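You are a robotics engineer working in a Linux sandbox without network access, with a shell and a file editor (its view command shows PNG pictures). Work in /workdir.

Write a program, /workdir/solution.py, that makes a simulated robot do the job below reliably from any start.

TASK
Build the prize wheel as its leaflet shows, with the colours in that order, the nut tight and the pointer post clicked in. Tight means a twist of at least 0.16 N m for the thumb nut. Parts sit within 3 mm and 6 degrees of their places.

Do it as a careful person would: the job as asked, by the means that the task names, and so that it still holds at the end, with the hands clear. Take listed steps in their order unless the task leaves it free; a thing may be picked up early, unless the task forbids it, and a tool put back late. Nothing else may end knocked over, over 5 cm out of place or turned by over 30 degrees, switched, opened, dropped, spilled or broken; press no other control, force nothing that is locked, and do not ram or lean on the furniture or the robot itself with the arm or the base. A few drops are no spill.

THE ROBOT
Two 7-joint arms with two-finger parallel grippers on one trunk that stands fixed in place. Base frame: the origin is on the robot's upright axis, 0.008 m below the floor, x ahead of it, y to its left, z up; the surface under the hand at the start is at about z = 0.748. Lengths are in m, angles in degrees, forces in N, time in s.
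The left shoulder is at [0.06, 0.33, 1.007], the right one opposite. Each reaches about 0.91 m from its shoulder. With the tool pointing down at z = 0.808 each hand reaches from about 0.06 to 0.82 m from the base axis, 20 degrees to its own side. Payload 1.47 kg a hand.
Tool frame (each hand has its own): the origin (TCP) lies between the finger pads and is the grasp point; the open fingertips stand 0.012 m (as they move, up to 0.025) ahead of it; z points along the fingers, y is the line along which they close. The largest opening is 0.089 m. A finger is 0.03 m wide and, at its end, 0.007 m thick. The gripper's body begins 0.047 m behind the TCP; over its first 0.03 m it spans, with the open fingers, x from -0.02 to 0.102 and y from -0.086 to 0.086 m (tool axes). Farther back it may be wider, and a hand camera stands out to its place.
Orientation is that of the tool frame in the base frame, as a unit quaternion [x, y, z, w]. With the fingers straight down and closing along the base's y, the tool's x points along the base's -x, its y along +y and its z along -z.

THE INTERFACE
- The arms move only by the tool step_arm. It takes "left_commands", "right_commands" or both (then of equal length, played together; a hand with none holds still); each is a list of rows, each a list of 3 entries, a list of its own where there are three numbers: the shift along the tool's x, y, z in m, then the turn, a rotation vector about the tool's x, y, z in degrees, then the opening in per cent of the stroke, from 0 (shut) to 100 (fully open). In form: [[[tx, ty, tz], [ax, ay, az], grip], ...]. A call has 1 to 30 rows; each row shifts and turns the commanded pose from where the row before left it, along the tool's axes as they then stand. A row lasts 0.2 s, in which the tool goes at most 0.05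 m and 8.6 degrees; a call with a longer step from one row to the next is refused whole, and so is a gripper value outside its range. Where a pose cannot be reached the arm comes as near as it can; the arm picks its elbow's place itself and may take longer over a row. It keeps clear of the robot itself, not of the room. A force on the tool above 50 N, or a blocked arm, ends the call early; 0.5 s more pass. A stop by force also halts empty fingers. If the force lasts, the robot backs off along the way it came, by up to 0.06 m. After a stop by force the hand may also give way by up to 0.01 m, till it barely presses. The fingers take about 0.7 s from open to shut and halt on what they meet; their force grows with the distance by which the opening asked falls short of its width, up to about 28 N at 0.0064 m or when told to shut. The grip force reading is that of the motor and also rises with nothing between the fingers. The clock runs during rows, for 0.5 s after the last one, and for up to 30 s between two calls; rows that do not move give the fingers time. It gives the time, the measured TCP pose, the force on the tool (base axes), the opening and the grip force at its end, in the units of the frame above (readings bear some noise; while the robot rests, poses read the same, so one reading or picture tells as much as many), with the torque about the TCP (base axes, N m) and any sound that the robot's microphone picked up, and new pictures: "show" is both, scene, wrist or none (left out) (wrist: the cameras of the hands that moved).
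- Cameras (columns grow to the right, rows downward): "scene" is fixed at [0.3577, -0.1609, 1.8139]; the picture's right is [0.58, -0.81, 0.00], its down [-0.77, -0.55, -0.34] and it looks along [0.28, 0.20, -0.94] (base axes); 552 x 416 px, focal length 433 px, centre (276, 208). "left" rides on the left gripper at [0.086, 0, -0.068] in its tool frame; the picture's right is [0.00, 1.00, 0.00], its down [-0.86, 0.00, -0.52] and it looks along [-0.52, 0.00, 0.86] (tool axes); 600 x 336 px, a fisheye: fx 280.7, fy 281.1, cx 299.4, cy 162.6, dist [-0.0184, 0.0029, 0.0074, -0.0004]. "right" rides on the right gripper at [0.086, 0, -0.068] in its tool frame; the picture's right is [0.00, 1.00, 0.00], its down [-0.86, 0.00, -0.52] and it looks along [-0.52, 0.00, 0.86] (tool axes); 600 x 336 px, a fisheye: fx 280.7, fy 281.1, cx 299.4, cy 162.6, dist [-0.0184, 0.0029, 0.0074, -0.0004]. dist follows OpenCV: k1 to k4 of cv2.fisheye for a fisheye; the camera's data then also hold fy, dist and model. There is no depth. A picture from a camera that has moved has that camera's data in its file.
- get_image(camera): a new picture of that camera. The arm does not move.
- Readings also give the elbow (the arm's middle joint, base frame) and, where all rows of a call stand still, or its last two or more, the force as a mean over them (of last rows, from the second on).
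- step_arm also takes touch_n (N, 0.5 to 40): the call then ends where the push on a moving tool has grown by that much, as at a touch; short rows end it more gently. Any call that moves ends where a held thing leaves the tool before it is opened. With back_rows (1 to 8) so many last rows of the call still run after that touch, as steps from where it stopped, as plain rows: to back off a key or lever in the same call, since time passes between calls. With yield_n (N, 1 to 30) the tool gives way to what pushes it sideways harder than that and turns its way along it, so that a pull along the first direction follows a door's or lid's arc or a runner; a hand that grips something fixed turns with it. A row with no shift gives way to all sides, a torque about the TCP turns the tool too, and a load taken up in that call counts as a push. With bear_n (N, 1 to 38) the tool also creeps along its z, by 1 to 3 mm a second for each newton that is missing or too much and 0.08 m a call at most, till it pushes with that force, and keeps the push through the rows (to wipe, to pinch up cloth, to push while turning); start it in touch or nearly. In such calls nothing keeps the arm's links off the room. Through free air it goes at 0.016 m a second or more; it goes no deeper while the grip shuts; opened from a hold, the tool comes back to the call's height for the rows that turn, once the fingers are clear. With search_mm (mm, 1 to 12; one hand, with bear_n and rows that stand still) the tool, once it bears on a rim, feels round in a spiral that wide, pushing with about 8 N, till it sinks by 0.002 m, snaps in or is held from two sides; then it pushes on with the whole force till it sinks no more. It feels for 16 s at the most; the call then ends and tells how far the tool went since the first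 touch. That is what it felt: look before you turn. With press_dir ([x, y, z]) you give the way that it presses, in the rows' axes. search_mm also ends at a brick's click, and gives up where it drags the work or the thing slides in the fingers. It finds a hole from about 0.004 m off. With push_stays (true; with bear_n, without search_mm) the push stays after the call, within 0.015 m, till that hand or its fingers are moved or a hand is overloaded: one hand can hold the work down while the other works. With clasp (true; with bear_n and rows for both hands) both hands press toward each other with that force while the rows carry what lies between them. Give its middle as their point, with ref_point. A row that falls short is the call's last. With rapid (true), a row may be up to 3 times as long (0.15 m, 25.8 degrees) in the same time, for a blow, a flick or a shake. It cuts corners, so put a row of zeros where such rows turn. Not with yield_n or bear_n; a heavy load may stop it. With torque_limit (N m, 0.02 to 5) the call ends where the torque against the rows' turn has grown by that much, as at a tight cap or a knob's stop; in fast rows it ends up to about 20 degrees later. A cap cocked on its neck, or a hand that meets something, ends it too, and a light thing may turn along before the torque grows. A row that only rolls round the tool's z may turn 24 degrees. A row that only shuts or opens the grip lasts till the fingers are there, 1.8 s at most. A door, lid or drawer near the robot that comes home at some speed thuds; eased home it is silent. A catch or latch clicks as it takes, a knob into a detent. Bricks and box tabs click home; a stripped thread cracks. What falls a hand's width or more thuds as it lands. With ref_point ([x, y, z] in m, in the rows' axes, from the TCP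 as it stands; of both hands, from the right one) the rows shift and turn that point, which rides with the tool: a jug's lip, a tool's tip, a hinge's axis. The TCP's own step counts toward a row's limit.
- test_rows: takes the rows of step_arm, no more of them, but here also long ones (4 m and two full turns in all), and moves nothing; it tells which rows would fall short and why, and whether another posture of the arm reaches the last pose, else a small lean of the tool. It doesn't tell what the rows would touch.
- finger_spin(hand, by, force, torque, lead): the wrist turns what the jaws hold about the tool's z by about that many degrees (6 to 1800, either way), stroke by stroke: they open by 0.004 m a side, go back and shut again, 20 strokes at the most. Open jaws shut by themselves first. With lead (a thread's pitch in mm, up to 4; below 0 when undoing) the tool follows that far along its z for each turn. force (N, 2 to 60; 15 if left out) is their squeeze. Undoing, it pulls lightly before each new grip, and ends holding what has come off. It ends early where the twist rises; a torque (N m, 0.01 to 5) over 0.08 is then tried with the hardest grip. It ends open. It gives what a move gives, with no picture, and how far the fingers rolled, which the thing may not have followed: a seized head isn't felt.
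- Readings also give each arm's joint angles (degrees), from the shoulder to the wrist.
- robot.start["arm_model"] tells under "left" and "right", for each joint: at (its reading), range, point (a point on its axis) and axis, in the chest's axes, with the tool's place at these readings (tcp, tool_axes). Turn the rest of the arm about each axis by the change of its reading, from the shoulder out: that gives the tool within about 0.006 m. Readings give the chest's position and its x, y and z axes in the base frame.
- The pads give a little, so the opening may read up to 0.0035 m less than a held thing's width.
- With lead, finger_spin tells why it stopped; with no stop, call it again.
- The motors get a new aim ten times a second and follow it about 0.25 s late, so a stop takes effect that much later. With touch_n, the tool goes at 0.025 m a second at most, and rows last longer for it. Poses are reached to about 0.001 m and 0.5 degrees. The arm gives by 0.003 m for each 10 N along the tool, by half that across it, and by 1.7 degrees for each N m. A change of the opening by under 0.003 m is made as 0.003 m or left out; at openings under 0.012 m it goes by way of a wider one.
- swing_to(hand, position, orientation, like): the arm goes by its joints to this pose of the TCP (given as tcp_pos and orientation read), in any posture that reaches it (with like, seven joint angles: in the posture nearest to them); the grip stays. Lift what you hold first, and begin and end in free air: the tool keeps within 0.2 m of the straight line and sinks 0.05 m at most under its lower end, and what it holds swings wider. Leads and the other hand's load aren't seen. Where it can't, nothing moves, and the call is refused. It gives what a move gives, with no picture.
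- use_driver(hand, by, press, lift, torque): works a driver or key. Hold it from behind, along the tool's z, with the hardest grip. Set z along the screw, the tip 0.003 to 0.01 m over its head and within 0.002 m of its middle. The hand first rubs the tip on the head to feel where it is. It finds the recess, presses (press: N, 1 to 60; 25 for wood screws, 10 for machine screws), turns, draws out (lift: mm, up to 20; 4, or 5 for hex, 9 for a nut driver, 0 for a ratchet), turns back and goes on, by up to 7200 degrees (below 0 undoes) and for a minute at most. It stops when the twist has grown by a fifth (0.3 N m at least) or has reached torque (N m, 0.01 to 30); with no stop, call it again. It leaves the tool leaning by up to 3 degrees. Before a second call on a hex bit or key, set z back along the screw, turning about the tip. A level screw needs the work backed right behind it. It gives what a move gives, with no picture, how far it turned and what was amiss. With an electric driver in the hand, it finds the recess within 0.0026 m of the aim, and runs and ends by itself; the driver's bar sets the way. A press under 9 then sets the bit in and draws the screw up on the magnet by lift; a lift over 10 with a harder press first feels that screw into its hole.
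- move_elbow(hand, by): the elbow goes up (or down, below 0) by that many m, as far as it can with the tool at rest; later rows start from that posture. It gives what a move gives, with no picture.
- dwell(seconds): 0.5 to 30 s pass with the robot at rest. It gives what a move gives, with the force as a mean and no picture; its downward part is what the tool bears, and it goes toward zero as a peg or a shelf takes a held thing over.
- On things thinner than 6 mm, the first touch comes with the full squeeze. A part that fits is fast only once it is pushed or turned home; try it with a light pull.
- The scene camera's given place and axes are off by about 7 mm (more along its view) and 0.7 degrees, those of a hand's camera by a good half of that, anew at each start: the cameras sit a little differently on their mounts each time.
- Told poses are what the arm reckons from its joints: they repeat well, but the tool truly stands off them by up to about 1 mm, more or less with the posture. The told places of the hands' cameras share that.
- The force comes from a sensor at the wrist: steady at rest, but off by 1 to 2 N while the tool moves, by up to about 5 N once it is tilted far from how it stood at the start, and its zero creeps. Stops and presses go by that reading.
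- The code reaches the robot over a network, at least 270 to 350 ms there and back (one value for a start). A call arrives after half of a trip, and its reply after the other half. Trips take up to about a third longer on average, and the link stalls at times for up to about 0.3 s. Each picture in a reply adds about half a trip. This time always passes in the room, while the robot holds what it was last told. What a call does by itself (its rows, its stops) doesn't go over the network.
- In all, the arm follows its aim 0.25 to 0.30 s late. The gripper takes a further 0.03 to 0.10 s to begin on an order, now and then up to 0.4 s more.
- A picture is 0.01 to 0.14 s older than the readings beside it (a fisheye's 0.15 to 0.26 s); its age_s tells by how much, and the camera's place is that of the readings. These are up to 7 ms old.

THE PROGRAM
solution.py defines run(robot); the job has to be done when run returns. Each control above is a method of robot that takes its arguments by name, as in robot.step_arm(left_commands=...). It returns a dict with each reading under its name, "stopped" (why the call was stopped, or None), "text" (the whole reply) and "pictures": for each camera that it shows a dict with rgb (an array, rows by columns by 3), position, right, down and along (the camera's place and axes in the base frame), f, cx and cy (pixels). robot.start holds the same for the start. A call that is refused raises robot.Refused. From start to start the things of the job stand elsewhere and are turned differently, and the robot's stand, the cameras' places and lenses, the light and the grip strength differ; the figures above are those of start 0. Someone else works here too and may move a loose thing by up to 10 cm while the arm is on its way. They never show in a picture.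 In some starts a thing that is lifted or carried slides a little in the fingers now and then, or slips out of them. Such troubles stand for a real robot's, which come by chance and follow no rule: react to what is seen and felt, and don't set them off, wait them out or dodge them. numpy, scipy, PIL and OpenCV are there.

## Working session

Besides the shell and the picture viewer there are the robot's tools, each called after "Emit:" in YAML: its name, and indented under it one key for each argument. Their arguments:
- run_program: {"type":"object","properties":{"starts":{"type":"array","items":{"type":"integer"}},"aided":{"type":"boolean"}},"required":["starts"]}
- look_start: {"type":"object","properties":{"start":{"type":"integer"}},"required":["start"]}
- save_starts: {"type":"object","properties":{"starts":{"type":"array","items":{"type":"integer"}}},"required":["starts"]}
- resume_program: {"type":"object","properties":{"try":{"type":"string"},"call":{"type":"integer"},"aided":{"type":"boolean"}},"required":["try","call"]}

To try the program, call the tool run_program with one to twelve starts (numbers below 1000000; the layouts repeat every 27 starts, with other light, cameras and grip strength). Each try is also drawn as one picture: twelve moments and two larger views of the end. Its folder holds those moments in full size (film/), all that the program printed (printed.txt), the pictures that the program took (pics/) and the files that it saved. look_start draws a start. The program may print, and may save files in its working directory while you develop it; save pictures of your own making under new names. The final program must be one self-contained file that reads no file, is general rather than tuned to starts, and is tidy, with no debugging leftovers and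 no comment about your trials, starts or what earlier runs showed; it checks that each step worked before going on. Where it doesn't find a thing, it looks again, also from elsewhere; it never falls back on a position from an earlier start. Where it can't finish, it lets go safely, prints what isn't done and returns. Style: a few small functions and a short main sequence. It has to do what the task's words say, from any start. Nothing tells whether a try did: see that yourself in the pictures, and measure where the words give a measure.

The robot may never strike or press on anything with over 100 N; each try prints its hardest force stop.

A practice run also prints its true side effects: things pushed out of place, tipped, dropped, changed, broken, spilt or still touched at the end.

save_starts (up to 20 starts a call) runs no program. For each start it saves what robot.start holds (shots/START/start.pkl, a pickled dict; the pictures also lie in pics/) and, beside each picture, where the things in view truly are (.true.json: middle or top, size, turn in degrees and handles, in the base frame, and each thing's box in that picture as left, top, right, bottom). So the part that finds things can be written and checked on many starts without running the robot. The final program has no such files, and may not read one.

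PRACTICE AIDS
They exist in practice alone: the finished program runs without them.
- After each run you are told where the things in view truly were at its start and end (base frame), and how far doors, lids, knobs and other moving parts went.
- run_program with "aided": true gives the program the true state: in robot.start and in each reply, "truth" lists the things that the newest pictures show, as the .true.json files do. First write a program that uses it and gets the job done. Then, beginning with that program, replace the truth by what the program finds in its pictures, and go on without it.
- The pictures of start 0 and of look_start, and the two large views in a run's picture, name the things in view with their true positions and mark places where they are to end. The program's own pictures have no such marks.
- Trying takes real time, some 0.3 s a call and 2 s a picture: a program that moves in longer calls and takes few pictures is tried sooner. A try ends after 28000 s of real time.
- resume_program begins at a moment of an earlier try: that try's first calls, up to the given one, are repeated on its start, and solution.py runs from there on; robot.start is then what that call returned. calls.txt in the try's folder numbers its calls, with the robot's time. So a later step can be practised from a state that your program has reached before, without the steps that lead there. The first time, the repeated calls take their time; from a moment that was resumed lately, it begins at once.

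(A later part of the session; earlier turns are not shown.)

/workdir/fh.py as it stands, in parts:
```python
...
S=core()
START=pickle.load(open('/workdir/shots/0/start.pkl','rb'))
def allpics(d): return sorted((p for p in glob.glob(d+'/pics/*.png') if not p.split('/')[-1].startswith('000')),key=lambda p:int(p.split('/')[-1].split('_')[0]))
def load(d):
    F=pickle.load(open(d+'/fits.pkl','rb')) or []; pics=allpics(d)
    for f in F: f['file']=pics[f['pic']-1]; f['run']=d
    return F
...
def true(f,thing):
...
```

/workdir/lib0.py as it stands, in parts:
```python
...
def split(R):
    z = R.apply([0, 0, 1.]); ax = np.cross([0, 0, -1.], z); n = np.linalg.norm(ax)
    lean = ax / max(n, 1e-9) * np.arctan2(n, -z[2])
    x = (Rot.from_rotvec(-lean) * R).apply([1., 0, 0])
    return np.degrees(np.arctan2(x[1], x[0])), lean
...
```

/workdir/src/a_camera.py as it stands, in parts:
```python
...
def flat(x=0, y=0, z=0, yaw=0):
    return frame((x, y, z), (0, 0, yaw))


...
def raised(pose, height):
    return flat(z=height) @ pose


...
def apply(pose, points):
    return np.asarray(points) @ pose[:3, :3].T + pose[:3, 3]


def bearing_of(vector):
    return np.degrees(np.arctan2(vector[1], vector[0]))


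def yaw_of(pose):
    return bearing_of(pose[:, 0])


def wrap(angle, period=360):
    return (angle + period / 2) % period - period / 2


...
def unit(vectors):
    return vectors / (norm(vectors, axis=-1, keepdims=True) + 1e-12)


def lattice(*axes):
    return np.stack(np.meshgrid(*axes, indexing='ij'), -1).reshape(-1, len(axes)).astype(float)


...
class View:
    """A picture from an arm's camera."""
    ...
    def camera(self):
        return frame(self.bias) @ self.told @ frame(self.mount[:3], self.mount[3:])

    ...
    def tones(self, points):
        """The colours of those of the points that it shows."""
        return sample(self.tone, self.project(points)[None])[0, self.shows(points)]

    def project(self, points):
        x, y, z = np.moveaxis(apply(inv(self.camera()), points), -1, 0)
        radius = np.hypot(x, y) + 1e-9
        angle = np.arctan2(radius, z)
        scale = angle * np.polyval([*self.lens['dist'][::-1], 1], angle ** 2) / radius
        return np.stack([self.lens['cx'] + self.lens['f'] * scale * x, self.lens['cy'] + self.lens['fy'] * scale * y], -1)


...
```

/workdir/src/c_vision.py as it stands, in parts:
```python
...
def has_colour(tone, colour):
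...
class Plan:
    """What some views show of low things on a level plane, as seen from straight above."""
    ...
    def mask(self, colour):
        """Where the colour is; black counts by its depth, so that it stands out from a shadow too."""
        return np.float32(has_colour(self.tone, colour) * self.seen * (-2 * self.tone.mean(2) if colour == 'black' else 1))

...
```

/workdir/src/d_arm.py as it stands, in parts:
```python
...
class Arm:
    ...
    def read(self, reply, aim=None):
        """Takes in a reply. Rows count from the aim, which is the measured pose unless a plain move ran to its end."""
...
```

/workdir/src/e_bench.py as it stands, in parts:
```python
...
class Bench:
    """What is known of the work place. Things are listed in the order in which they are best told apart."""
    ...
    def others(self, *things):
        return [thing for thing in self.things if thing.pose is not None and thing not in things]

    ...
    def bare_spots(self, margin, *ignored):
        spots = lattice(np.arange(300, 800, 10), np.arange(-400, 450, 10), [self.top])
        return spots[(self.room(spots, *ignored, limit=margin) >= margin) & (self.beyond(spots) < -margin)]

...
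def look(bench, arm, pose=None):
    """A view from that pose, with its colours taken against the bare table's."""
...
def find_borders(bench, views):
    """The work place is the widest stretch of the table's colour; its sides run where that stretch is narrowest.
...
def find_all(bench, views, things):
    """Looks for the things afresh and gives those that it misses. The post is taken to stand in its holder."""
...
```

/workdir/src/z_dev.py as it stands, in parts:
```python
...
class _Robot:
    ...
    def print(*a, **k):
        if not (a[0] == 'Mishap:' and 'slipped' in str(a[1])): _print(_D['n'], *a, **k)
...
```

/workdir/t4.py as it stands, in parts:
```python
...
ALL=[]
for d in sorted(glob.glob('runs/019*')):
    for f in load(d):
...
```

View /workdir/v/a.png

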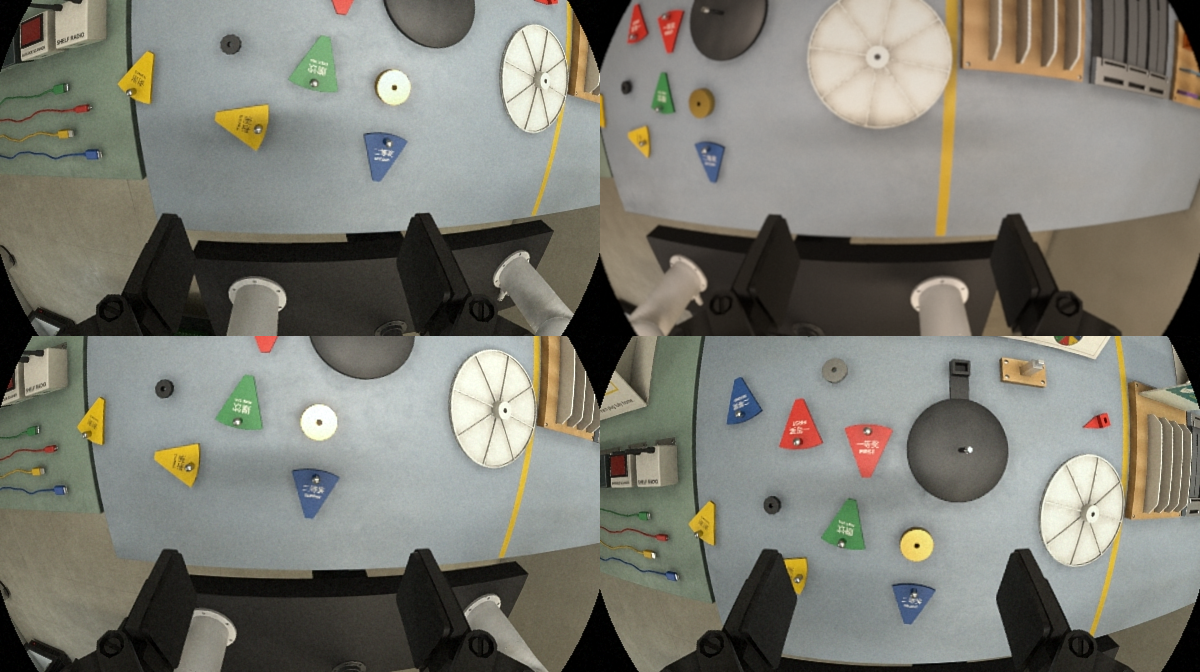

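```bash
cd /workdir && cat t_survey.py; cat fake.py | head -60; cat t_seek.py; ls runs | tr '\n' ' '; ls shots/3 shots/3/pics; du -sh runs; df -h . | tail -1
```

```text
from fh import *
import json,re
for d in sorted(glob.glob(f'runs/{sys.argv[1]}*')):
    pics=iter(sorted(p for p in glob.glob(d+'/pics/*.png') if not p.split('/')[-1].startswith('000')))
    L=open(d+'/log.txt').read(); H=iter(map(float,re.findall(r'< feel_table \w+ (\S+)',L)))
    def view(arm):
        p=next(pics); j=json.load(open(p[:-3]+'json')); j['rgb']=cv2.imread(p)[...,::-1]; assert arm.hand in p
        R=np.transpose([j[k] for k in('right','down','along')])@np.array([[0,1,0],[-.857,0,-.515],[-.515,0,.857]]); arm.pose=np.eye(4); arm.pose[:3,:3]=R; arm.pose[:3,3]=np.array(j['position'])*1000-R@(86,0,-68)+arm.bias
        return S.View(j,arm)
    S.Arm.view=view; S.go=lambda *a:None
    def ft(b,a,plan):
        bare=cv2.distanceTransform(cv2.medianBlur(np.uint8(plan.mask('table')),5),cv2.DIST_L2,3)*2; i=np.argmax(bare.clip(0,55)-np.linalg.norm(plan.points[...,:2]-(500,0),axis=2)/8)
        if a.hand=='right': print(d[5:],'spot',plan.points.reshape(-1,3)[i][:2],round(bare.ravel()[i]),round(b.room(plan.points.reshape(-1,3)[i:i+1],limit=99)[0]),end=' ')
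        return next(H)
    S.feel_table=ft; Q={}
    if not hasattr(S,'fit0'): S.fit0=S.fit
    def fit(v,t,*a,**k): q=S.fit0(v,t,*a,**k); Q.setdefault(t[0].name.split()[-1],[]).append(q); return q
    S.fit=fit
    b=S.Bench(types.SimpleNamespace(start=START)); S.survey(b); c=S.read_leaflet(b)
    print(str(c) in L,b.leaflet.pose[:2,3].round(),re.findall(r'fit leaflet.* at \[ ?(\S+ +\S+)',L)[-1],{k[:3]:round(float(min(v)),2) for k,v in Q.items()},flush=True)
# planner test on true layouts, no simulator
from dv import *
class FR:
    class Refused(Exception): pass
    def __init__(s,st): s.start=st; s.st=dict(st); s.n=0
    def swing_to(s,hand,position,orientation,like):
        s.n+=1; s.st[hand+'_tcp_pos']=position; s.st[hand+'_orientation']=orientation; s.st[hand+'_joint angles']=like; return dict(s.st)
def truebench(s):
    st=pickle.load(open(f'/workdir/shots/{s}/start.pkl','rb')); b=Bench(FR(st)); al={}
    for f in glob.glob(f'/workdir/shots/{s}/**/*.true.json',recursive=True):
        d=json.load(open(f)); d=d if isinstance(d,list) else d.get('things',d)
        for t in d: al[(t['name'],tuple(t.get('centre',())))]=t
    al=list(al.values()) if s not in S10 else alltruth(s)
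    for t in al:
        if t['name'] not in KIND: continue
        sh,c=KIND[t['name']]
        th=[x for x in b.things if x.shape is globals()[sh] and x.colour==c and x.pose is None]
        if th: th[0].pose=truepose(t)
    b.top=b.others()[0].pose[2,3]
    if b.holder.pose is not None:
        b.post.pose=b.holder.pose; b.holder.pose=raised(b.post.pose,-4)
        h=flat(*b.holder.pose[:3,3],wrap(yaw_of(b.holder.pose),180)); b.axes=h@flat(y=-270+420); b.half_width=420
    return b
from fh import *
import time
def seeks(d,ns=None):
    pics=allpics(d)
    for f in load(d):
        if f.get('seek') and (f['n'] in ns if ns else len(f['views'])==2):
            b,a,v=scene(f); b.axes,b.half_width=f['axes'],f['hw']; vs=[]
            for st,p in zip(f['views'],pics[f['pic']-len(f['views']):f['pic']]):
                v=scene(dict(f,arm=st,file=p))[2]; v.tone-=f['tones'][st['hand']=='left']; vs.append(v)
            yield f,b,b.things[f['things'][0]],vs
_fit=S.fit; Q=[]
def fit(views,things,*a,**k):
    z=things[0].pose[2,3]; q=_fit(views,things,*a,**k); Q.append((round(float(q),2),[things[0].upright,*things[0].upright.fallen].index(things[0].shape),round(z-TOP))); return q
S.fit=fit
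if __name__=='__main__':
  ims=[]
  for arg in sys.argv[1:]:
    d,*ns=arg.split(':')
    for f,b,t,vs in seeks('runs/'+d,[int(n) for n in ns]):
        TOP=b.top; Q.clear(); t0=time.time(); r=S.find(b,t,S.plan_round(b,vs,t,200) if len(vs)==2 else S.whole_plan(b,vs),0,True); tr=true(f,t)
        c=S.apply(t.pose,np.vstack(t.shape.corners)); c=(c.min(0)+c.max(0))/2
        print(d,f['n'],t.name,[t.upright,*t.upright.fallen].index(t.shape),'z',round(t.pose[2,3]-b.top),'lean',round(np.degrees(np.arccos(np.clip((t.pose@t.shape.stand)[2,2],-1,1)))),'yaw',round(S.yaw_of(t.pose)),tr and ('true',tr[1]['tilt'],tr[1]['yaw']+90,np.int32(c-np.array(tr[1]['centre'])*1000).tolist()),sorted(Q)[::-1][:3],round(time.time()-t0))
        for v in vs[-2:]:
            img=cv2.resize(v.lens['rgb'][...,::-1],None,fx=2,fy=2,interpolation=cv2.INTER_CUBIC)
            for u in (v.project(S.visible_edges(v,[t],b.others())[0])+.5)*2-.5: cv2.circle(img,(int(round(u[0])),int(round(u[1]))),1,(255,0,255),-1)
            ims.append(cv2.getRectSubPix(img,(240,240),tuple(map(float,np.clip(2*v.project(np.array(tr[1]['centre'])*1000 if tr else c),120,(1080,550)))))[::-1,::-1])
  ims+=[ims[0]*0]*(-len(ims)%6); cv2.imwrite('v/a.png',np.vstack([np.hstack(ims[i:i+6]) for i in range(0,len(ims),6)]))
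003_start0 004_start0 005_start0 006_start0 007_start0 008_start0 009_start0 010_start0 011_start10 011_start12 011_start14 011_start15 011_start18 011_start2 011_start22 011_start25 011_start4 011_start7 012_start2 013_start2 014_start2 015_start2 016_start2 017_start2 018_start2 019_start0 019_start1 019_start3 019_start4 019_start5 019_start6 019_start7 019_start8 020_start10 020_start12 020_start3 020_start9 021_start10 021_start11 021_start13 021_start16 021_start17 021_start18 021_start19 021_start22 022_start14 022_start15 022_start16 022_start2 022_start20 022_start21 022_start23 022_start24 022_start25 022_start26 023_start16 023_start20 023_start24 023_start7 024_start12 024_start16 024_start20 024_start22 024_start24 024_start7 025_start20 025_start3 025_start9 026_start20 026_start3 026_start9 027_start20 027_start3 027_start9 028_start20 028_start3 028_start9 029_start20 029_start9 030_start27 030_start28 030_start29 030_start30 030_start31 030_start32 shots/3:
pics
start.pkl

shots/3/pics:
000_left.json
000_left.png
000_left.true.json
000_right.json
000_right.png
000_right.true.json
000_scene.json
000_scene.png
000_scene.true.json
2.7G	runs
/dev/vda        252G  4.3G   77G   6% /
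```

Emit:
save_starts:
  starts: [1000,1001,1002,1003,1004,1005,1006,1007,1008,1009,1010,1011,1012,1013,1014,1015,1016,1017,1018,1019]

```text
shots/1000: start.pkl, pics/000_scene.true.json, pics/000_right.true.json, pics/000_left.true.json
shots/1001: start.pkl, pics/000_scene.true.json, pics/000_right.true.json, pics/000_left.true.json
shots/1002: start.pkl, pics/000_scene.true.json, pics/000_right.true.json, pics/000_left.true.json
shots/1003: start.pkl, pics/000_scene.true.json, pics/000_right.true.json, pics/000_left.true.json
shots/1004: start.pkl, pics/000_scene.true.json, pics/000_right.true.json, pics/000_left.true.json
shots/1005: start.pkl, pics/000_scene.true.json, pics/000_right.true.json, pics/000_left.true.json
shots/1006: start.pkl, pics/000_scene.true.json, pics/000_right.true.json, pics/000_left.true.json
shots/1007: start.pkl, pics/000_scene.true.json, pics/000_right.true.json, pics/000_left.true.json
shots/1008: start.pkl, pics/000_scene.true.json, pics/000_right.true.json, pics/000_left.true.json
shots/1009: start.pkl, pics/000_scene.true.json, pics/000_right.true.json, pics/000_left.true.json
shots/1010: start.pkl, pics/000_scene.true.json, pics/000_right.true.json, pics/000_left.true.json
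shots/1011: start.pkl, pics/000_scene.true.json, pics/000_right.true.json, pics/000_left.true.json
shots/1012: start.pkl, pics/000_scene.true.json, pics/000_right.true.json, pics/000_left.true.json
shots/1013: start.pkl, pics/000_scene.true.json, pics/000_right.true.json, pics/000_left.true.json
shots/1014: start.pkl, pics/000_scene.true.json, pics/000_right.true.json, pics/000_left.true.json
shots/1015: start.pkl, pics/000_scene.true.json, pics/000_right.true.json, pics/000_left.true.json
shots/1016: start.pkl, pics/000_scene.true.json, pics/000_right.true.json, pics/000_left.true.json
shots/1017: start.pkl, pics/000_scene.true.json, pics/000_right.true.json, pics/000_left.true.json
shots/1018: start.pkl, pics/000_scene.true.json, pics/000_right.true.json, pics/000_left.true.json
shots/1019: start.pkl, pics/000_scene.true.json, pics/000_right.true.json, pics/000_left.true.json
```

Emit:
save_starts:
  starts: [1020,1021,1022,1023,1024,1025,1026,1027,1028,1029,1030,1031,1032,1033,1034,1035,1036,1037,1038,1039]

```text
shots/1020: start.pkl, pics/000_scene.true.json, pics/000_right.true.json, pics/000_left.true.json
shots/1021: start.pkl, pics/000_scene.true.json, pics/000_right.true.json, pics/000_left.true.json
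shots/1022: start.pkl, pics/000_scene.true.json, pics/000_right.true.json, pics/000_left.true.json
shots/1023: start.pkl, pics/000_scene.true.json, pics/000_right.true.json, pics/000_left.true.json
shots/1024: start.pkl, pics/000_scene.true.json, pics/000_right.true.json, pics/000_left.true.json
shots/1025: start.pkl, pics/000_scene.true.json, pics/000_right.true.json, pics/000_left.true.json
shots/1026: start.pkl, pics/000_scene.true.json, pics/000_right.true.json, pics/000_left.true.json
shots/1027: start.pkl, pics/000_scene.true.json, pics/000_right.true.json, pics/000_left.true.json
shots/1028: start.pkl, pics/000_scene.true.json, pics/000_right.true.json, pics/000_left.true.json
shots/1029: start.pkl, pics/000_scene.true.json, pics/000_right.true.json, pics/000_left.true.json
shots/1030: start.pkl, pics/000_scene.true.json, pics/000_right.true.json, pics/000_left.true.json
shots/1031: start.pkl, pics/000_scene.true.json, pics/000_right.true.json, pics/000_left.true.json
shots/1032: start.pkl, pics/000_scene.true.json, pics/000_right.true.json, pics/000_left.true.json
shots/1033: start.pkl, pics/000_scene.true.json, pics/000_right.true.json, pics/000_left.true.json
shots/1034: start.pkl, pics/000_scene.true.json, pics/000_right.true.json, pics/000_left.true.json
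shots/1035: start.pkl, pics/000_scene.true.json, pics/000_right.true.json, pics/000_left.true.json
shots/1036: start.pkl, pics/000_scene.true.json, pics/000_right.true.json, pics/000_left.true.json
shots/1037: start.pkl, pics/000_scene.true.json, pics/000_right.true.json, pics/000_left.true.json
shots/1038: start.pkl, pics/000_scene.true.json, pics/000_right.true.json, pics/000_left.true.json
shots/1039: start.pkl, pics/000_scene.true.json, pics/000_right.true.json, pics/000_left.true.json
```

Emit:
save_starts:
  starts: [1040,1041,1042,1043,1044,1045,1046,1047,1048,1049,1050,1051,1052,1053,1054,1055,1056,1057,1058,1059]

```text
shots/1040: start.pkl, pics/000_scene.true.json, pics/000_right.true.json, pics/000_left.true.json
shots/1041: start.pkl, pics/000_scene.true.json, pics/000_right.true.json, pics/000_left.true.json
shots/1042: start.pkl, pics/000_scene.true.json, pics/000_right.true.json, pics/000_left.true.json
shots/1043: start.pkl, pics/000_scene.true.json, pics/000_right.true.json, pics/000_left.true.json
shots/1044: start.pkl, pics/000_scene.true.json, pics/000_right.true.json, pics/000_left.true.json
shots/1045: start.pkl, pics/000_scene.true.json, pics/000_right.true.json, pics/000_left.true.json
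shots/1046: start.pkl, pics/000_scene.true.json, pics/000_right.true.json, pics/000_left.true.json
shots/1047: start.pkl, pics/000_scene.true.json, pics/000_right.true.json, pics/000_left.true.json
shots/1048: start.pkl, pics/000_scene.true.json, pics/000_right.true.json, pics/000_left.true.json
shots/1049: start.pkl, pics/000_scene.true.json, pics/000_right.true.json, pics/000_left.true.json
shots/1050: start.pkl, pics/000_scene.true.json, pics/000_right.true.json, pics/000_left.true.json
shots/1051: start.pkl, pics/000_scene.true.json, pics/000_right.true.json, pics/000_left.true.json
shots/1052: start.pkl, pics/000_scene.true.json, pics/000_right.true.json, pics/000_left.true.json
shots/1053: start.pkl, pics/000_scene.true.json, pics/000_right.true.json, pics/000_left.true.json
shots/1054: start.pkl, pics/000_scene.true.json, pics/000_right.true.json, pics/000_left.true.json
shots/1055: start.pkl, pics/000_scene.true.json, pics/000_right.true.json, pics/000_left.true.json
shots/1056: start.pkl, pics/000_scene.true.json, pics/000_right.true.json, pics/000_left.true.json
shots/1057: start.pkl, pics/000_scene.true.json, pics/000_right.true.json, pics/000_left.true.json
shots/1058: start.pkl, pics/000_scene.true.json, pics/000_right.true.json, pics/000_left.true.json
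shots/1059: start.pkl, pics/000_scene.true.json, pics/000_right.true.json, pics/000_left.true.json
```

```bash
cd /workdir && cat fh.py && python - <<'E'
import cv2,numpy as np
ims=[cv2.resize(cv2.imread(f'shots/{s}/pics/000_left.png')[:200,100:550],None,fx=.45,fy=.45,interpolation=cv2.INTER_AREA) for s in range(1000,1060)]
cv2.imwrite('v/a.png',np.vstack([np.hstack(ims[i:i+6]) for i in range(0,60,6)]))
E
head -c 700 shots/1000/pics/000_left.true.json
```

```text
import pickle,glob,sys,numpy as np,cv2,types
from numpy.linalg import inv
np.set_printoptions(suppress=True,precision=2,linewidth=200)
def core():
    S=types.ModuleType('S'); exec(''.join(open(f).read() for f in sorted(glob.glob('/workdir/src/[a-y]_*.py'))),S.__dict__); return S
S=core()
START=pickle.load(open('/workdir/shots/0/start.pkl','rb'))
def allpics(d): return sorted((p for p in glob.glob(d+'/pics/*.png') if not p.split('/')[-1].startswith('000')),key=lambda p:int(p.split('/')[-1].split('_')[0]))
def load(d):
    F=pickle.load(open(d+'/fits.pkl','rb')) or []; pics=allpics(d)
    for f in F: f['file']=pics[f['pic']-1]; f['run']=d
    return F
def scene(f):
    b=S.Bench(types.SimpleNamespace(start=START)); b.top=f['top']
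    for t,p in zip(b.things,f['poses']): t.pose=None if p is None else p.copy()
    a=b.arms[f['arm']['hand']=='left']
    for k in ('mount','bias','pose','opening'): setattr(a,k,np.copy(f['arm'][k]) if k!='opening' else f['arm'][k])
    v=S.View(dict(f['arm']['lens'],rgb=cv2.imread(f['file'])[...,::-1]),a)
    return b,a,v
def true(f,thing):
    best=None; flat=S.flat
    for t in f['truth']:
        n=t['name']
        if not all(w in n for w in thing.name.split()) or (thing.name=='pointer' and 'post' in n): continue
        c=np.array(t['centre'])*1000; p=flat(c[0],c[1],t['foot_top_z'][0]*1000,t['yaw']+90)
        p=p@(flat(-30.3) if 'foot' in n else flat(28.8) if 'wedge' in n else flat(yaw=180)@flat(-20.3) if n=='red pointer' else flat())
        if best is None or S.apart(p,thing.pose)<best[0]: best=S.apart(p,thing.pose),p,t
    return best and best[1:]
def overlay(v,groups,others=(),k=2):
    img=((v.lens['rgb'][...,::-1]/255.)**.75*255).astype(np.uint8); img=cv2.resize(img,None,fx=k,fy=k,interpolation=cv2.INTER_CUBIC)
    for things,col in zip(groups,[(255,0,255),(255,255,0),(0,0,0)]):
        for u in (v.project(S.visible_edges(v,things,others)[0])+.5)*k-.5: cv2.circle(img,(int(round(u[0])),int(round(u[1]))),1,col,-1)
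    return img[::-1,::-1][:,100*k:500*k]
{"time_s": 0.0, "things": [{"name": "spindle foot", "centre": [0.665, -0.13, 0.781], "size": [0.16, 0.221, 0.07], "yaw": -90.0, "tilt": 0, "foot_top_z": [0.746, 0.816], "box": [105, 154, 177, 245]}, {"name": "thrust bearing", "centre": [0.777, -0.001, 0.751], "size": [0.04, 0.04, 0.01], "yaw": -116.0, "tilt": 0, "foot_top_z": [0.746, 0.756], "box": [201, 236, 220, 252]}, {"name": "ribbed disc", "centre": [0.601, -0.361, 0.759], "size": [0.21, 0.21, 0.027], "yaw": -84.0, "tilt": 0, "foot_top_z": [0.746, 0.773], "box": [31, 128, 95, 214]}, {"name": "red prize wedge", "centre": [0.678, 0.1, 0.758], "size": [0.074, 0.08, 0.025], "yaw": 90.0, "tilt": 0, "foot_top_z": [0.746, 0.771], "box": [228, 
```

View /workdir/v/a.png

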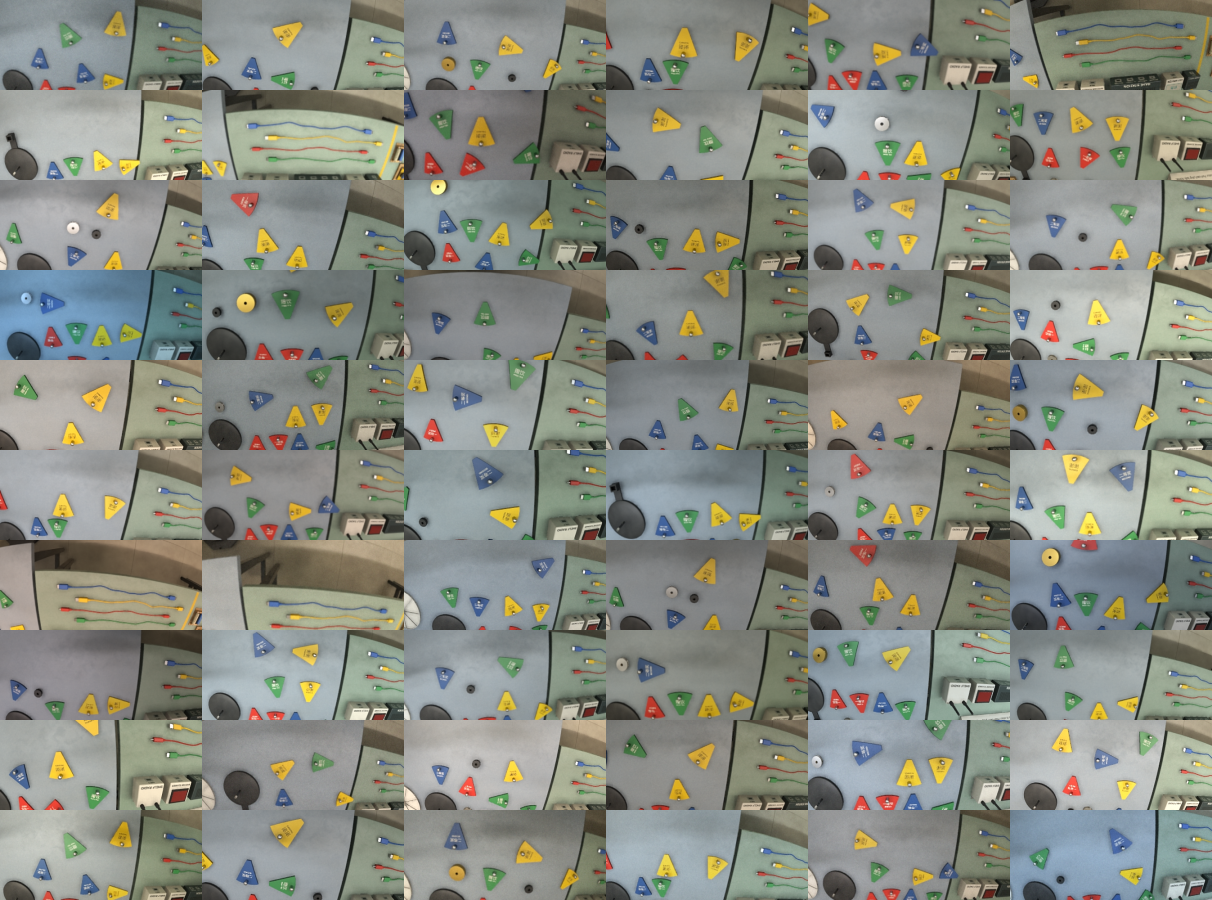

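```bash
cd /workdir && cat > t_col.py <<'E'
from fh import *
import json,os
def shot(s):
    st=pickle.load(open(f'shots/{s}/start.pkl','rb')); b=S.Bench(types.SimpleNamespace(start=st)); al={}
    for f in glob.glob(f'shots/{s}/pics/*.true.json'):
        for t in json.load(open(f))['things']: al[(t['name'],tuple(t.get('centre',())))]=t
    for t in al.values():
        n=t['name']; c=[x for x in b.things if all(w in n for w in x.name.split()) and not(x.name=='pointer' and 'post' in n) and x.pose is None]
        if not c: continue
        p=np.array(t['centre'])*1000; p=S.flat(p[0],p[1],t['foot_top_z'][0]*1000,t['yaw']+90)
        c[0].pose=p@(S.flat(-30.3) if 'foot' in n else S.flat(28.8) if 'wedge' in n else S.flat(yaw=180)@S.flat(-20.3) if n=='red pointer' else S.flat())
    b.top=min(t.pose[2,3] for t in b.others())
    if b.post.pose is not None:
        b.holder.pose=S.raised(b.post.pose,-4); h=S.flat(*b.holder.pose[:3,3],S.wrap(S.yaw_of(b.holder.pose),180)); b.axes=h@S.flat(y=-270+420); b.half_width=420
    else: return b,[]
    vs=[]
    for a in b.arms:
        v=S.View(st['pictures'][a.hand],a); tab=v.tones(b.bare_spots(15))
        if len(tab)>200: v.table=np.median(tab,0); v.tone-=v.table; v.hand=a.hand; vs.append(v)
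    return b,vs
def face(t):
    n=t.name.split()[-1]; L=S.level; R=S.ring
    return S.apply(t.pose,{'wedge':S.lattice(range(-45,-8,3),(-8,-4,0,4,8),[6]),'cover':np.vstack([L(R(r),18) for r in(10,14,18)]),'bearing':np.vstack([L(R(r),10) for r in(9,11,13)]),'nut':L(R(7),16),'foot':np.vstack([L(R(r),10) for r in(30,45,60)]),
      'disc':np.vstack([L(R(r,30),8) for r in(40,60,80)]),'pointer':S.lattice(range(10,26,3),(-3,0,3),[4]),'holder':S.lattice((-10,0,10),(-28,-24,-20,20,24,28),[14])}[n])
def hcl(tone):
    r,g,b=np.moveaxis(tone,-1,0); t=(r-g,(r+g)/2-b); return np.stack([S.bearing_of(t),np.hypot(*t),(r+g+b)/3],-1)
STARTS=sorted(int(s) for s in os.listdir('shots'))
if __name__=='__main__':
  R={}
  for s in STARTS:
    b,vs=shot(s)
    for v in vs:
        for t in b.others(b.post):
            P=face(t); T=v.tones(P)
            if len(T)<len(P) or S.unit(v.camera()[:3,3]-P[0])[2]<.72: continue
            R.setdefault(t.name,[]).append((S.has_colour(T,t.colour).mean(),*hcl(np.median(T,0)),s,v.hand=='left'))
  for n,r in R.items():
    r=np.array(r); print(n,len(r),'pass',np.percentile(r[:,0],(0,3,10,50)),'h',np.percentile(r[:,1],(0,3,50,97,100)).round(),'c',np.percentile(r[:,2],(0,3,50,97,100)),'l',np.percentile(r[:,3],(0,50,100)))
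    for x in r[np.argsort(r[:,0])][:6]:
        if x[0]<.5: print('    ',x)
E
python t_col.py
```

```text
Traceback (most recent call last):
  File "/workdir/t_col.py", line 34, in <module>
    P=face(t); T=v.tones(P)
  File "/workdir/t_col.py", line 23, in face
    return S.apply(t.pose,{'wedge':S.lattice(range(-45,-8,3),(-8,-4,0,4,8),[6]),'cover':np.vstack([L(R(r),18) for r in(10,14,18)]),'bearing':np.vstack([L(R(r),10) for r in(9,11,13)]),'nut':L(R(7),16),'foot':np.vstack([L(R(r),10) for r in(30,45,60)]),
                          ~~~~~~~~~~~~~~~~~~~~~~~~~~~~~~~~~~~~~~~~~~~~~~~~~~~~~~~~~~~~~~~~~~~~~~~~~~~~~~~~~~~~~~~~~~~~~~~~~~~~~~~~~~~~~~~~~~~~~~~~~~~~~~~~~~~~~~~~~~~~~~~~~~~~~~~~~~~~~~~~~~~~~~~~~~~~~~~~~~~~~~~~~~~~~~~~~~~~~~~~~~~~~~~~~~~~~~~~~~~~~~~~
KeyError: 'leaflet'
```

```bash
cd /workdir && sed -i 's/b.others(b.post):/b.others(b.post,b.leaflet):/; s/if not c: continue/if not c or c[0] is b.leaflet: continue/' t_col.py && python t_col.py; grep -l leaflet shots/*/pics/*.true.json | wc -l;  grep -ho '{"name": "[a-z ]*leaflet[^}]*}' shots/*/pics/*.true.json | head -3
```

```text
foot 55 pass [0.99 0.99 0.99 1.  ] h [52. 53. 57. 60. 63.] c [0.09 0.1  0.11 0.13 0.15] l [-0.92 -0.83 -0.69]
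disc 48 pass [0.37 0.98 1.   1.  ] h [57. 58. 62. 67. 67.] c [0.05 0.09 0.13 0.15 0.16] l [0.11 0.29 0.4 ]
     [   0.37   67.16    0.05    0.19 1007.      0.  ]
red wedge 104 pass [0.83 0.89 0.92 1.  ] h [32. 33. 35. 36. 37.] c [0.62 0.75 1.   1.34 1.43] l [-0.47 -0.26 -0.06]
yellow wedge 166 pass [0.91 0.94 0.98 1.  ] h [77. 78. 80. 82. 85.] c [0.81 0.99 1.29 1.7  1.82] l [-0.68 -0.18  0.04]
blue wedge 184 pass [0.57 0.65 0.71 0.82] h [-120. -117. -111. -101.  -98.] c [0.15 0.2  0.31 0.52 0.68] l [-0.51 -0.27 -0.12]
green wedge 139 pass [0.55 0.65 0.69 0.8 ] h [125. 131. 139. 153. 154.] c [0.26 0.27 0.35 0.51 0.54] l [-0.56 -0.22 -0.07]
bearing 26 pass [0.64 0.77 0.91 1.  ] h [ 3. 26. 55. 65. 65.] c [0.02 0.05 0.1  0.19 0.21] l [-0.36  0.18  0.62]
cover 21 pass [0.75 0.89 1.   1.  ] h [73. 73. 74. 79. 80.] c [0.48 0.53 0.9  0.97 1.01] l [-0.54 -0.08  0.34]
nut 42 pass [0.59 0.85 0.91 1.  ] h [-101.   45.   56.   65.   83.] c [0.01 0.02 0.1  0.13 0.13] l [-1.04 -0.8  -0.04]
holder 4 pass [1. 1. 1. 1.] h [64. 64. 64. 66. 66.] c [0.63 0.64 0.67 0.67 0.67] l [-0.27 -0.22 -0.15]
pointer 4 pass [1. 1. 1. 1.] h [33. 33. 34. 34. 35.] c [1.37 1.38 1.4  1.49 1.5 ] l [-0.73 -0.63 -0.57]
3
{"name": "prize wheel leaflet", "centre": [0.87, 0.005, 0.873], "size": [0.42, 0.193, 0.265], "yaw": -90.0, "tilt": 0, "foot_top_z": [0.741, 1.006], "box": [107, 233, 293, 387]}
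{"name": "prize wheel leaflet", "centre": [0.87, 0.005, 0.873], "size": [0.42, 0.193, 0.265], "yaw": -90.0, "tilt": 0, "foot_top_z": [0.741, 1.006], "box": [218, 218, 478, 362]}
{"name": "prize wheel leaflet", "centre": [0.87, 0.005, 0.873], "size": [0.42, 0.193, 0.265], "yaw": -90.0, "tilt": 0, "foot_top_z": [0.741, 1.006], "box": [257, 9, 504, 237]}
```

```bash
cd /workdir && cat > sv.py <<'E'
# replays a run's survey up to the exact search; caches the state
from fh import *
import json,re,os
class Stop(Exception): pass
def replay(d):
    pics=iter(allpics(d)); L=open(d+'/log.txt').read(); H=list(map(float,re.findall(r'< feel_table \w+ (\S+)',L)))
    M=[eval(m) for m in re.findall(r'fit foot 1 .* (\[[^\]]*,[^\]]*\])\s*\n',L)][:2]
    b=S.Bench(types.SimpleNamespace(start=START)); b.arms[1].bias[2]=H[0]-H[1]
    def view(arm):
        p=next(pics); j=json.load(open(p[:-3]+'json')); j['rgb']=cv2.imread(p)[...,::-1]; assert arm.hand in p
        R=np.transpose([j[k] for k in('right','down','along')])@np.array([[0,1,0],[-.857,0,-.515],[-.515,0,.857]]); arm.pose=np.eye(4); arm.pose[:3,:3]=R; arm.pose[:3,3]=np.array(j['position'])*1000-R@(86,0,-68)+arm.bias
        return S.View(j,arm)
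    S.Arm.view=view; vs=[S.look(b,a) for a in (b.arms[1],)*3+(b.arms[0],)*3]
    for a,m in zip(b.arms,M): a.mount[:]=m
    b.top=H[0]; S.find_borders(b,vs); return b,vs
def surveys():
    seen=set()
    for d in sorted(glob.glob('runs/0[2-9]*')+glob.glob('runs/019*'))[::-1]:
        s=d.split('start')[1]
        if s not in seen and os.path.exists(d+'/log.txt') and open(d+'/log.txt').read().count('< feel_table')==2: seen.add(s); yield d
if __name__=='__main__':
    bp=S.Plan.best_place; f0=S.fit
    def best_place(self,shape,colour,*a):
        r=bp(self,shape,colour,*a); P.append(r[0]); return r
    def fit(v,t,*a,**k): q=f0(v,t,*a,**k); Q.append(q); return q
    S.Plan.best_place=best_place; S.fit=fit; fi=S.find
    def find(b,t,*a,**k):
        P.clear(); Q.clear(); r=fi(b,t,*a,**k); R.setdefault(t.name.split()[-1][:3],[]).append((round(100*max(P)),round(100*max(Q,default=0)))); return r
    S.find=find; P=[]; Q=[]
    for d in surveys():
        if sys.argv[1:] and not any(re.search(a,d) for a in sys.argv[1:]): continue
        b,vs=replay(d); R={}; m=S.find_all(b,vs,b.things); print(d[14:],' '.join(f'{k} {min(x[0] for x in v)}/{min(x[1] for x in v)}' for k,v in R.items()),[t.name for t in m] or '',flush=True)
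E
python - <<'E'
from sv import *
from t_col import hcl
b,vs=replay('runs/030_start30'); ims=[]
for c in ((766,226),(494,100),(556,332)):
    row=[]
    for some in [vs]+[[v] for v in vs]:
        p=S.Plan(some,(*c,b.top),(60,60)); im=np.uint8(np.clip(np.exp(p.tone)*140,0,255))[...,::-1]*p.seen[...,None]
        m=np.dstack([p.mask('steel'),p.mask('yellow'),p.mask('table')])*255
        row.append(cv2.resize(np.vstack([im,np.uint8(m)]),None,fx=2,fy=2,interpolation=cv2.INTER_NEAREST)); print(c,hcl(np.median(p.tone[25:36,25:36].reshape(-1,3),0)),hcl(np.median(p.tone[p.seen],0)) if p.seen.any() else '')
    ims.append(np.hstack(row))
cv2.imwrite('v/a.png',np.vstack(ims))
E
```

```text
(766, 226) [69.61  0.04  0.09] [-133.49    0.07   -0.01]
(766, 226) [0. 0. 0.] 
(766, 226) [63.37  0.09 -0.1 ] [-121.91    0.05    0.01]
(766, 226) [105.9    0.02   0.22] [-135.57    0.08   -0.02]
(766, 226) [0. 0. 0.] 
(766, 226) [67.74  0.16 -0.73] [-127.81    0.03   -0.15]
(766, 226) [68.86  0.13 -0.66] [-134.34    0.05   -0.07]
(494, 100) [79.23  0.22  0.23] [-100.99    0.01    0.06]
(494, 100) [86.72  0.07  0.35] [-12.76   0.01   0.09]
(494, 100) [84.02  0.35  0.17] [-139.95    0.03    0.06]
(494, 100) [90.62  0.21  0.23] [-135.28    0.07    0.07]
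(494, 100) [74.46  0.91 -0.5 ] [-112.4     0.02   -0.02]
(494, 100) [75.68  0.85 -0.23] [-132.      0.02    0.05]
(494, 100) [0. 0. 0.] 
(556, 332) [65.43  0.06 -0.94] [-125.53    0.04   -0.09]
(556, 332) [53.97  0.09 -0.8 ] [-103.42    0.02   -0.04]
(556, 332) [71.53  0.05 -1.07] [-128.04    0.04   -0.14]
(556, 332) [116.12   0.03  -0.96] [-135.13    0.09   -0.11]
(556, 332) [0. 0. 0.] [-124.05    0.03   -0.05]
(556, 332) [53.15  0.06 -1.1 ] [-124.96    0.03   -0.02]
(556, 332) [83.69  0.03 -0.96] [-132.11    0.05    0.03]
```

View /workdir/v/a.png

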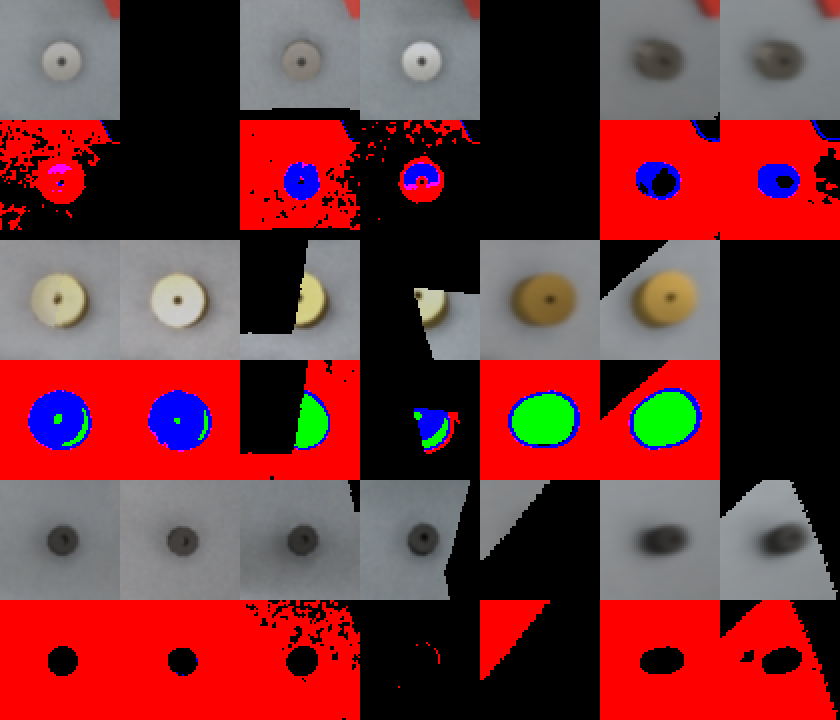

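```bash
cd /workdir && python - <<'E'
from t_col import *
R={}
for s in STARTS:
    b,vs=shot(s)
    for v in vs:
        for t in (b.nut,b.bearing,b.cover):
            if t.pose is None: continue
            P=face(t); T=v.tones(P)
            if len(T)<len(P) or S.unit(v.camera()[:3,3]-P[0])[2]<.72: continue
            im=cv2.resize(cv2.getRectSubPix(v.lens['rgb'][...,::-1].copy(),(50,50),tuple(map(float,v.project(t.pose[:3,3])))),None,fx=2,fy=2,interpolation=cv2.INTER_CUBIC)
            h=hcl(np.median(T,0)); cv2.putText(im,f'{s} {h[2]:.2f}',(0,10),0,.4,(0,0,255)); R.setdefault(t.name,[]).append((h[2],im))
rows=[]
for r in R.values(): r.sort(key=lambda x:-x[0]); rows.append(np.hstack([x[1] for x in r[:9]+r[-3:]]))
cv2.imwrite('v/a.png',np.vstack(rows))
E
python sv.py > sv_old.txt; cat sv_old.txt
```

```text
Still running in the background as job /tmp/bash_jobs.1000/32ce67dfc670 (pid 8981).
```

View /workdir/v/a.png

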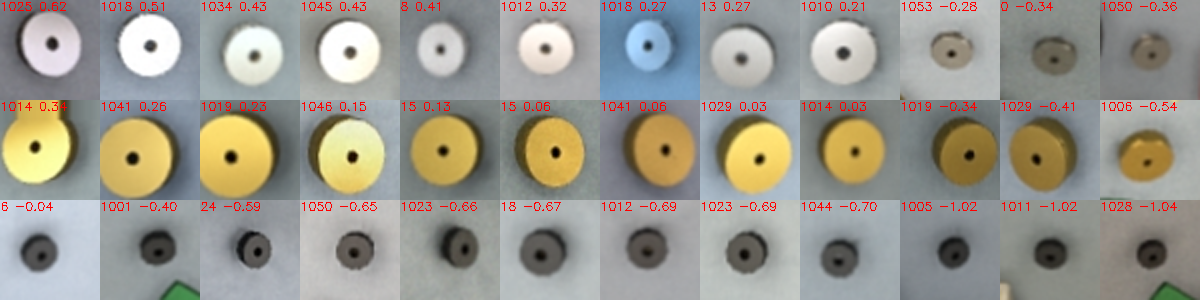

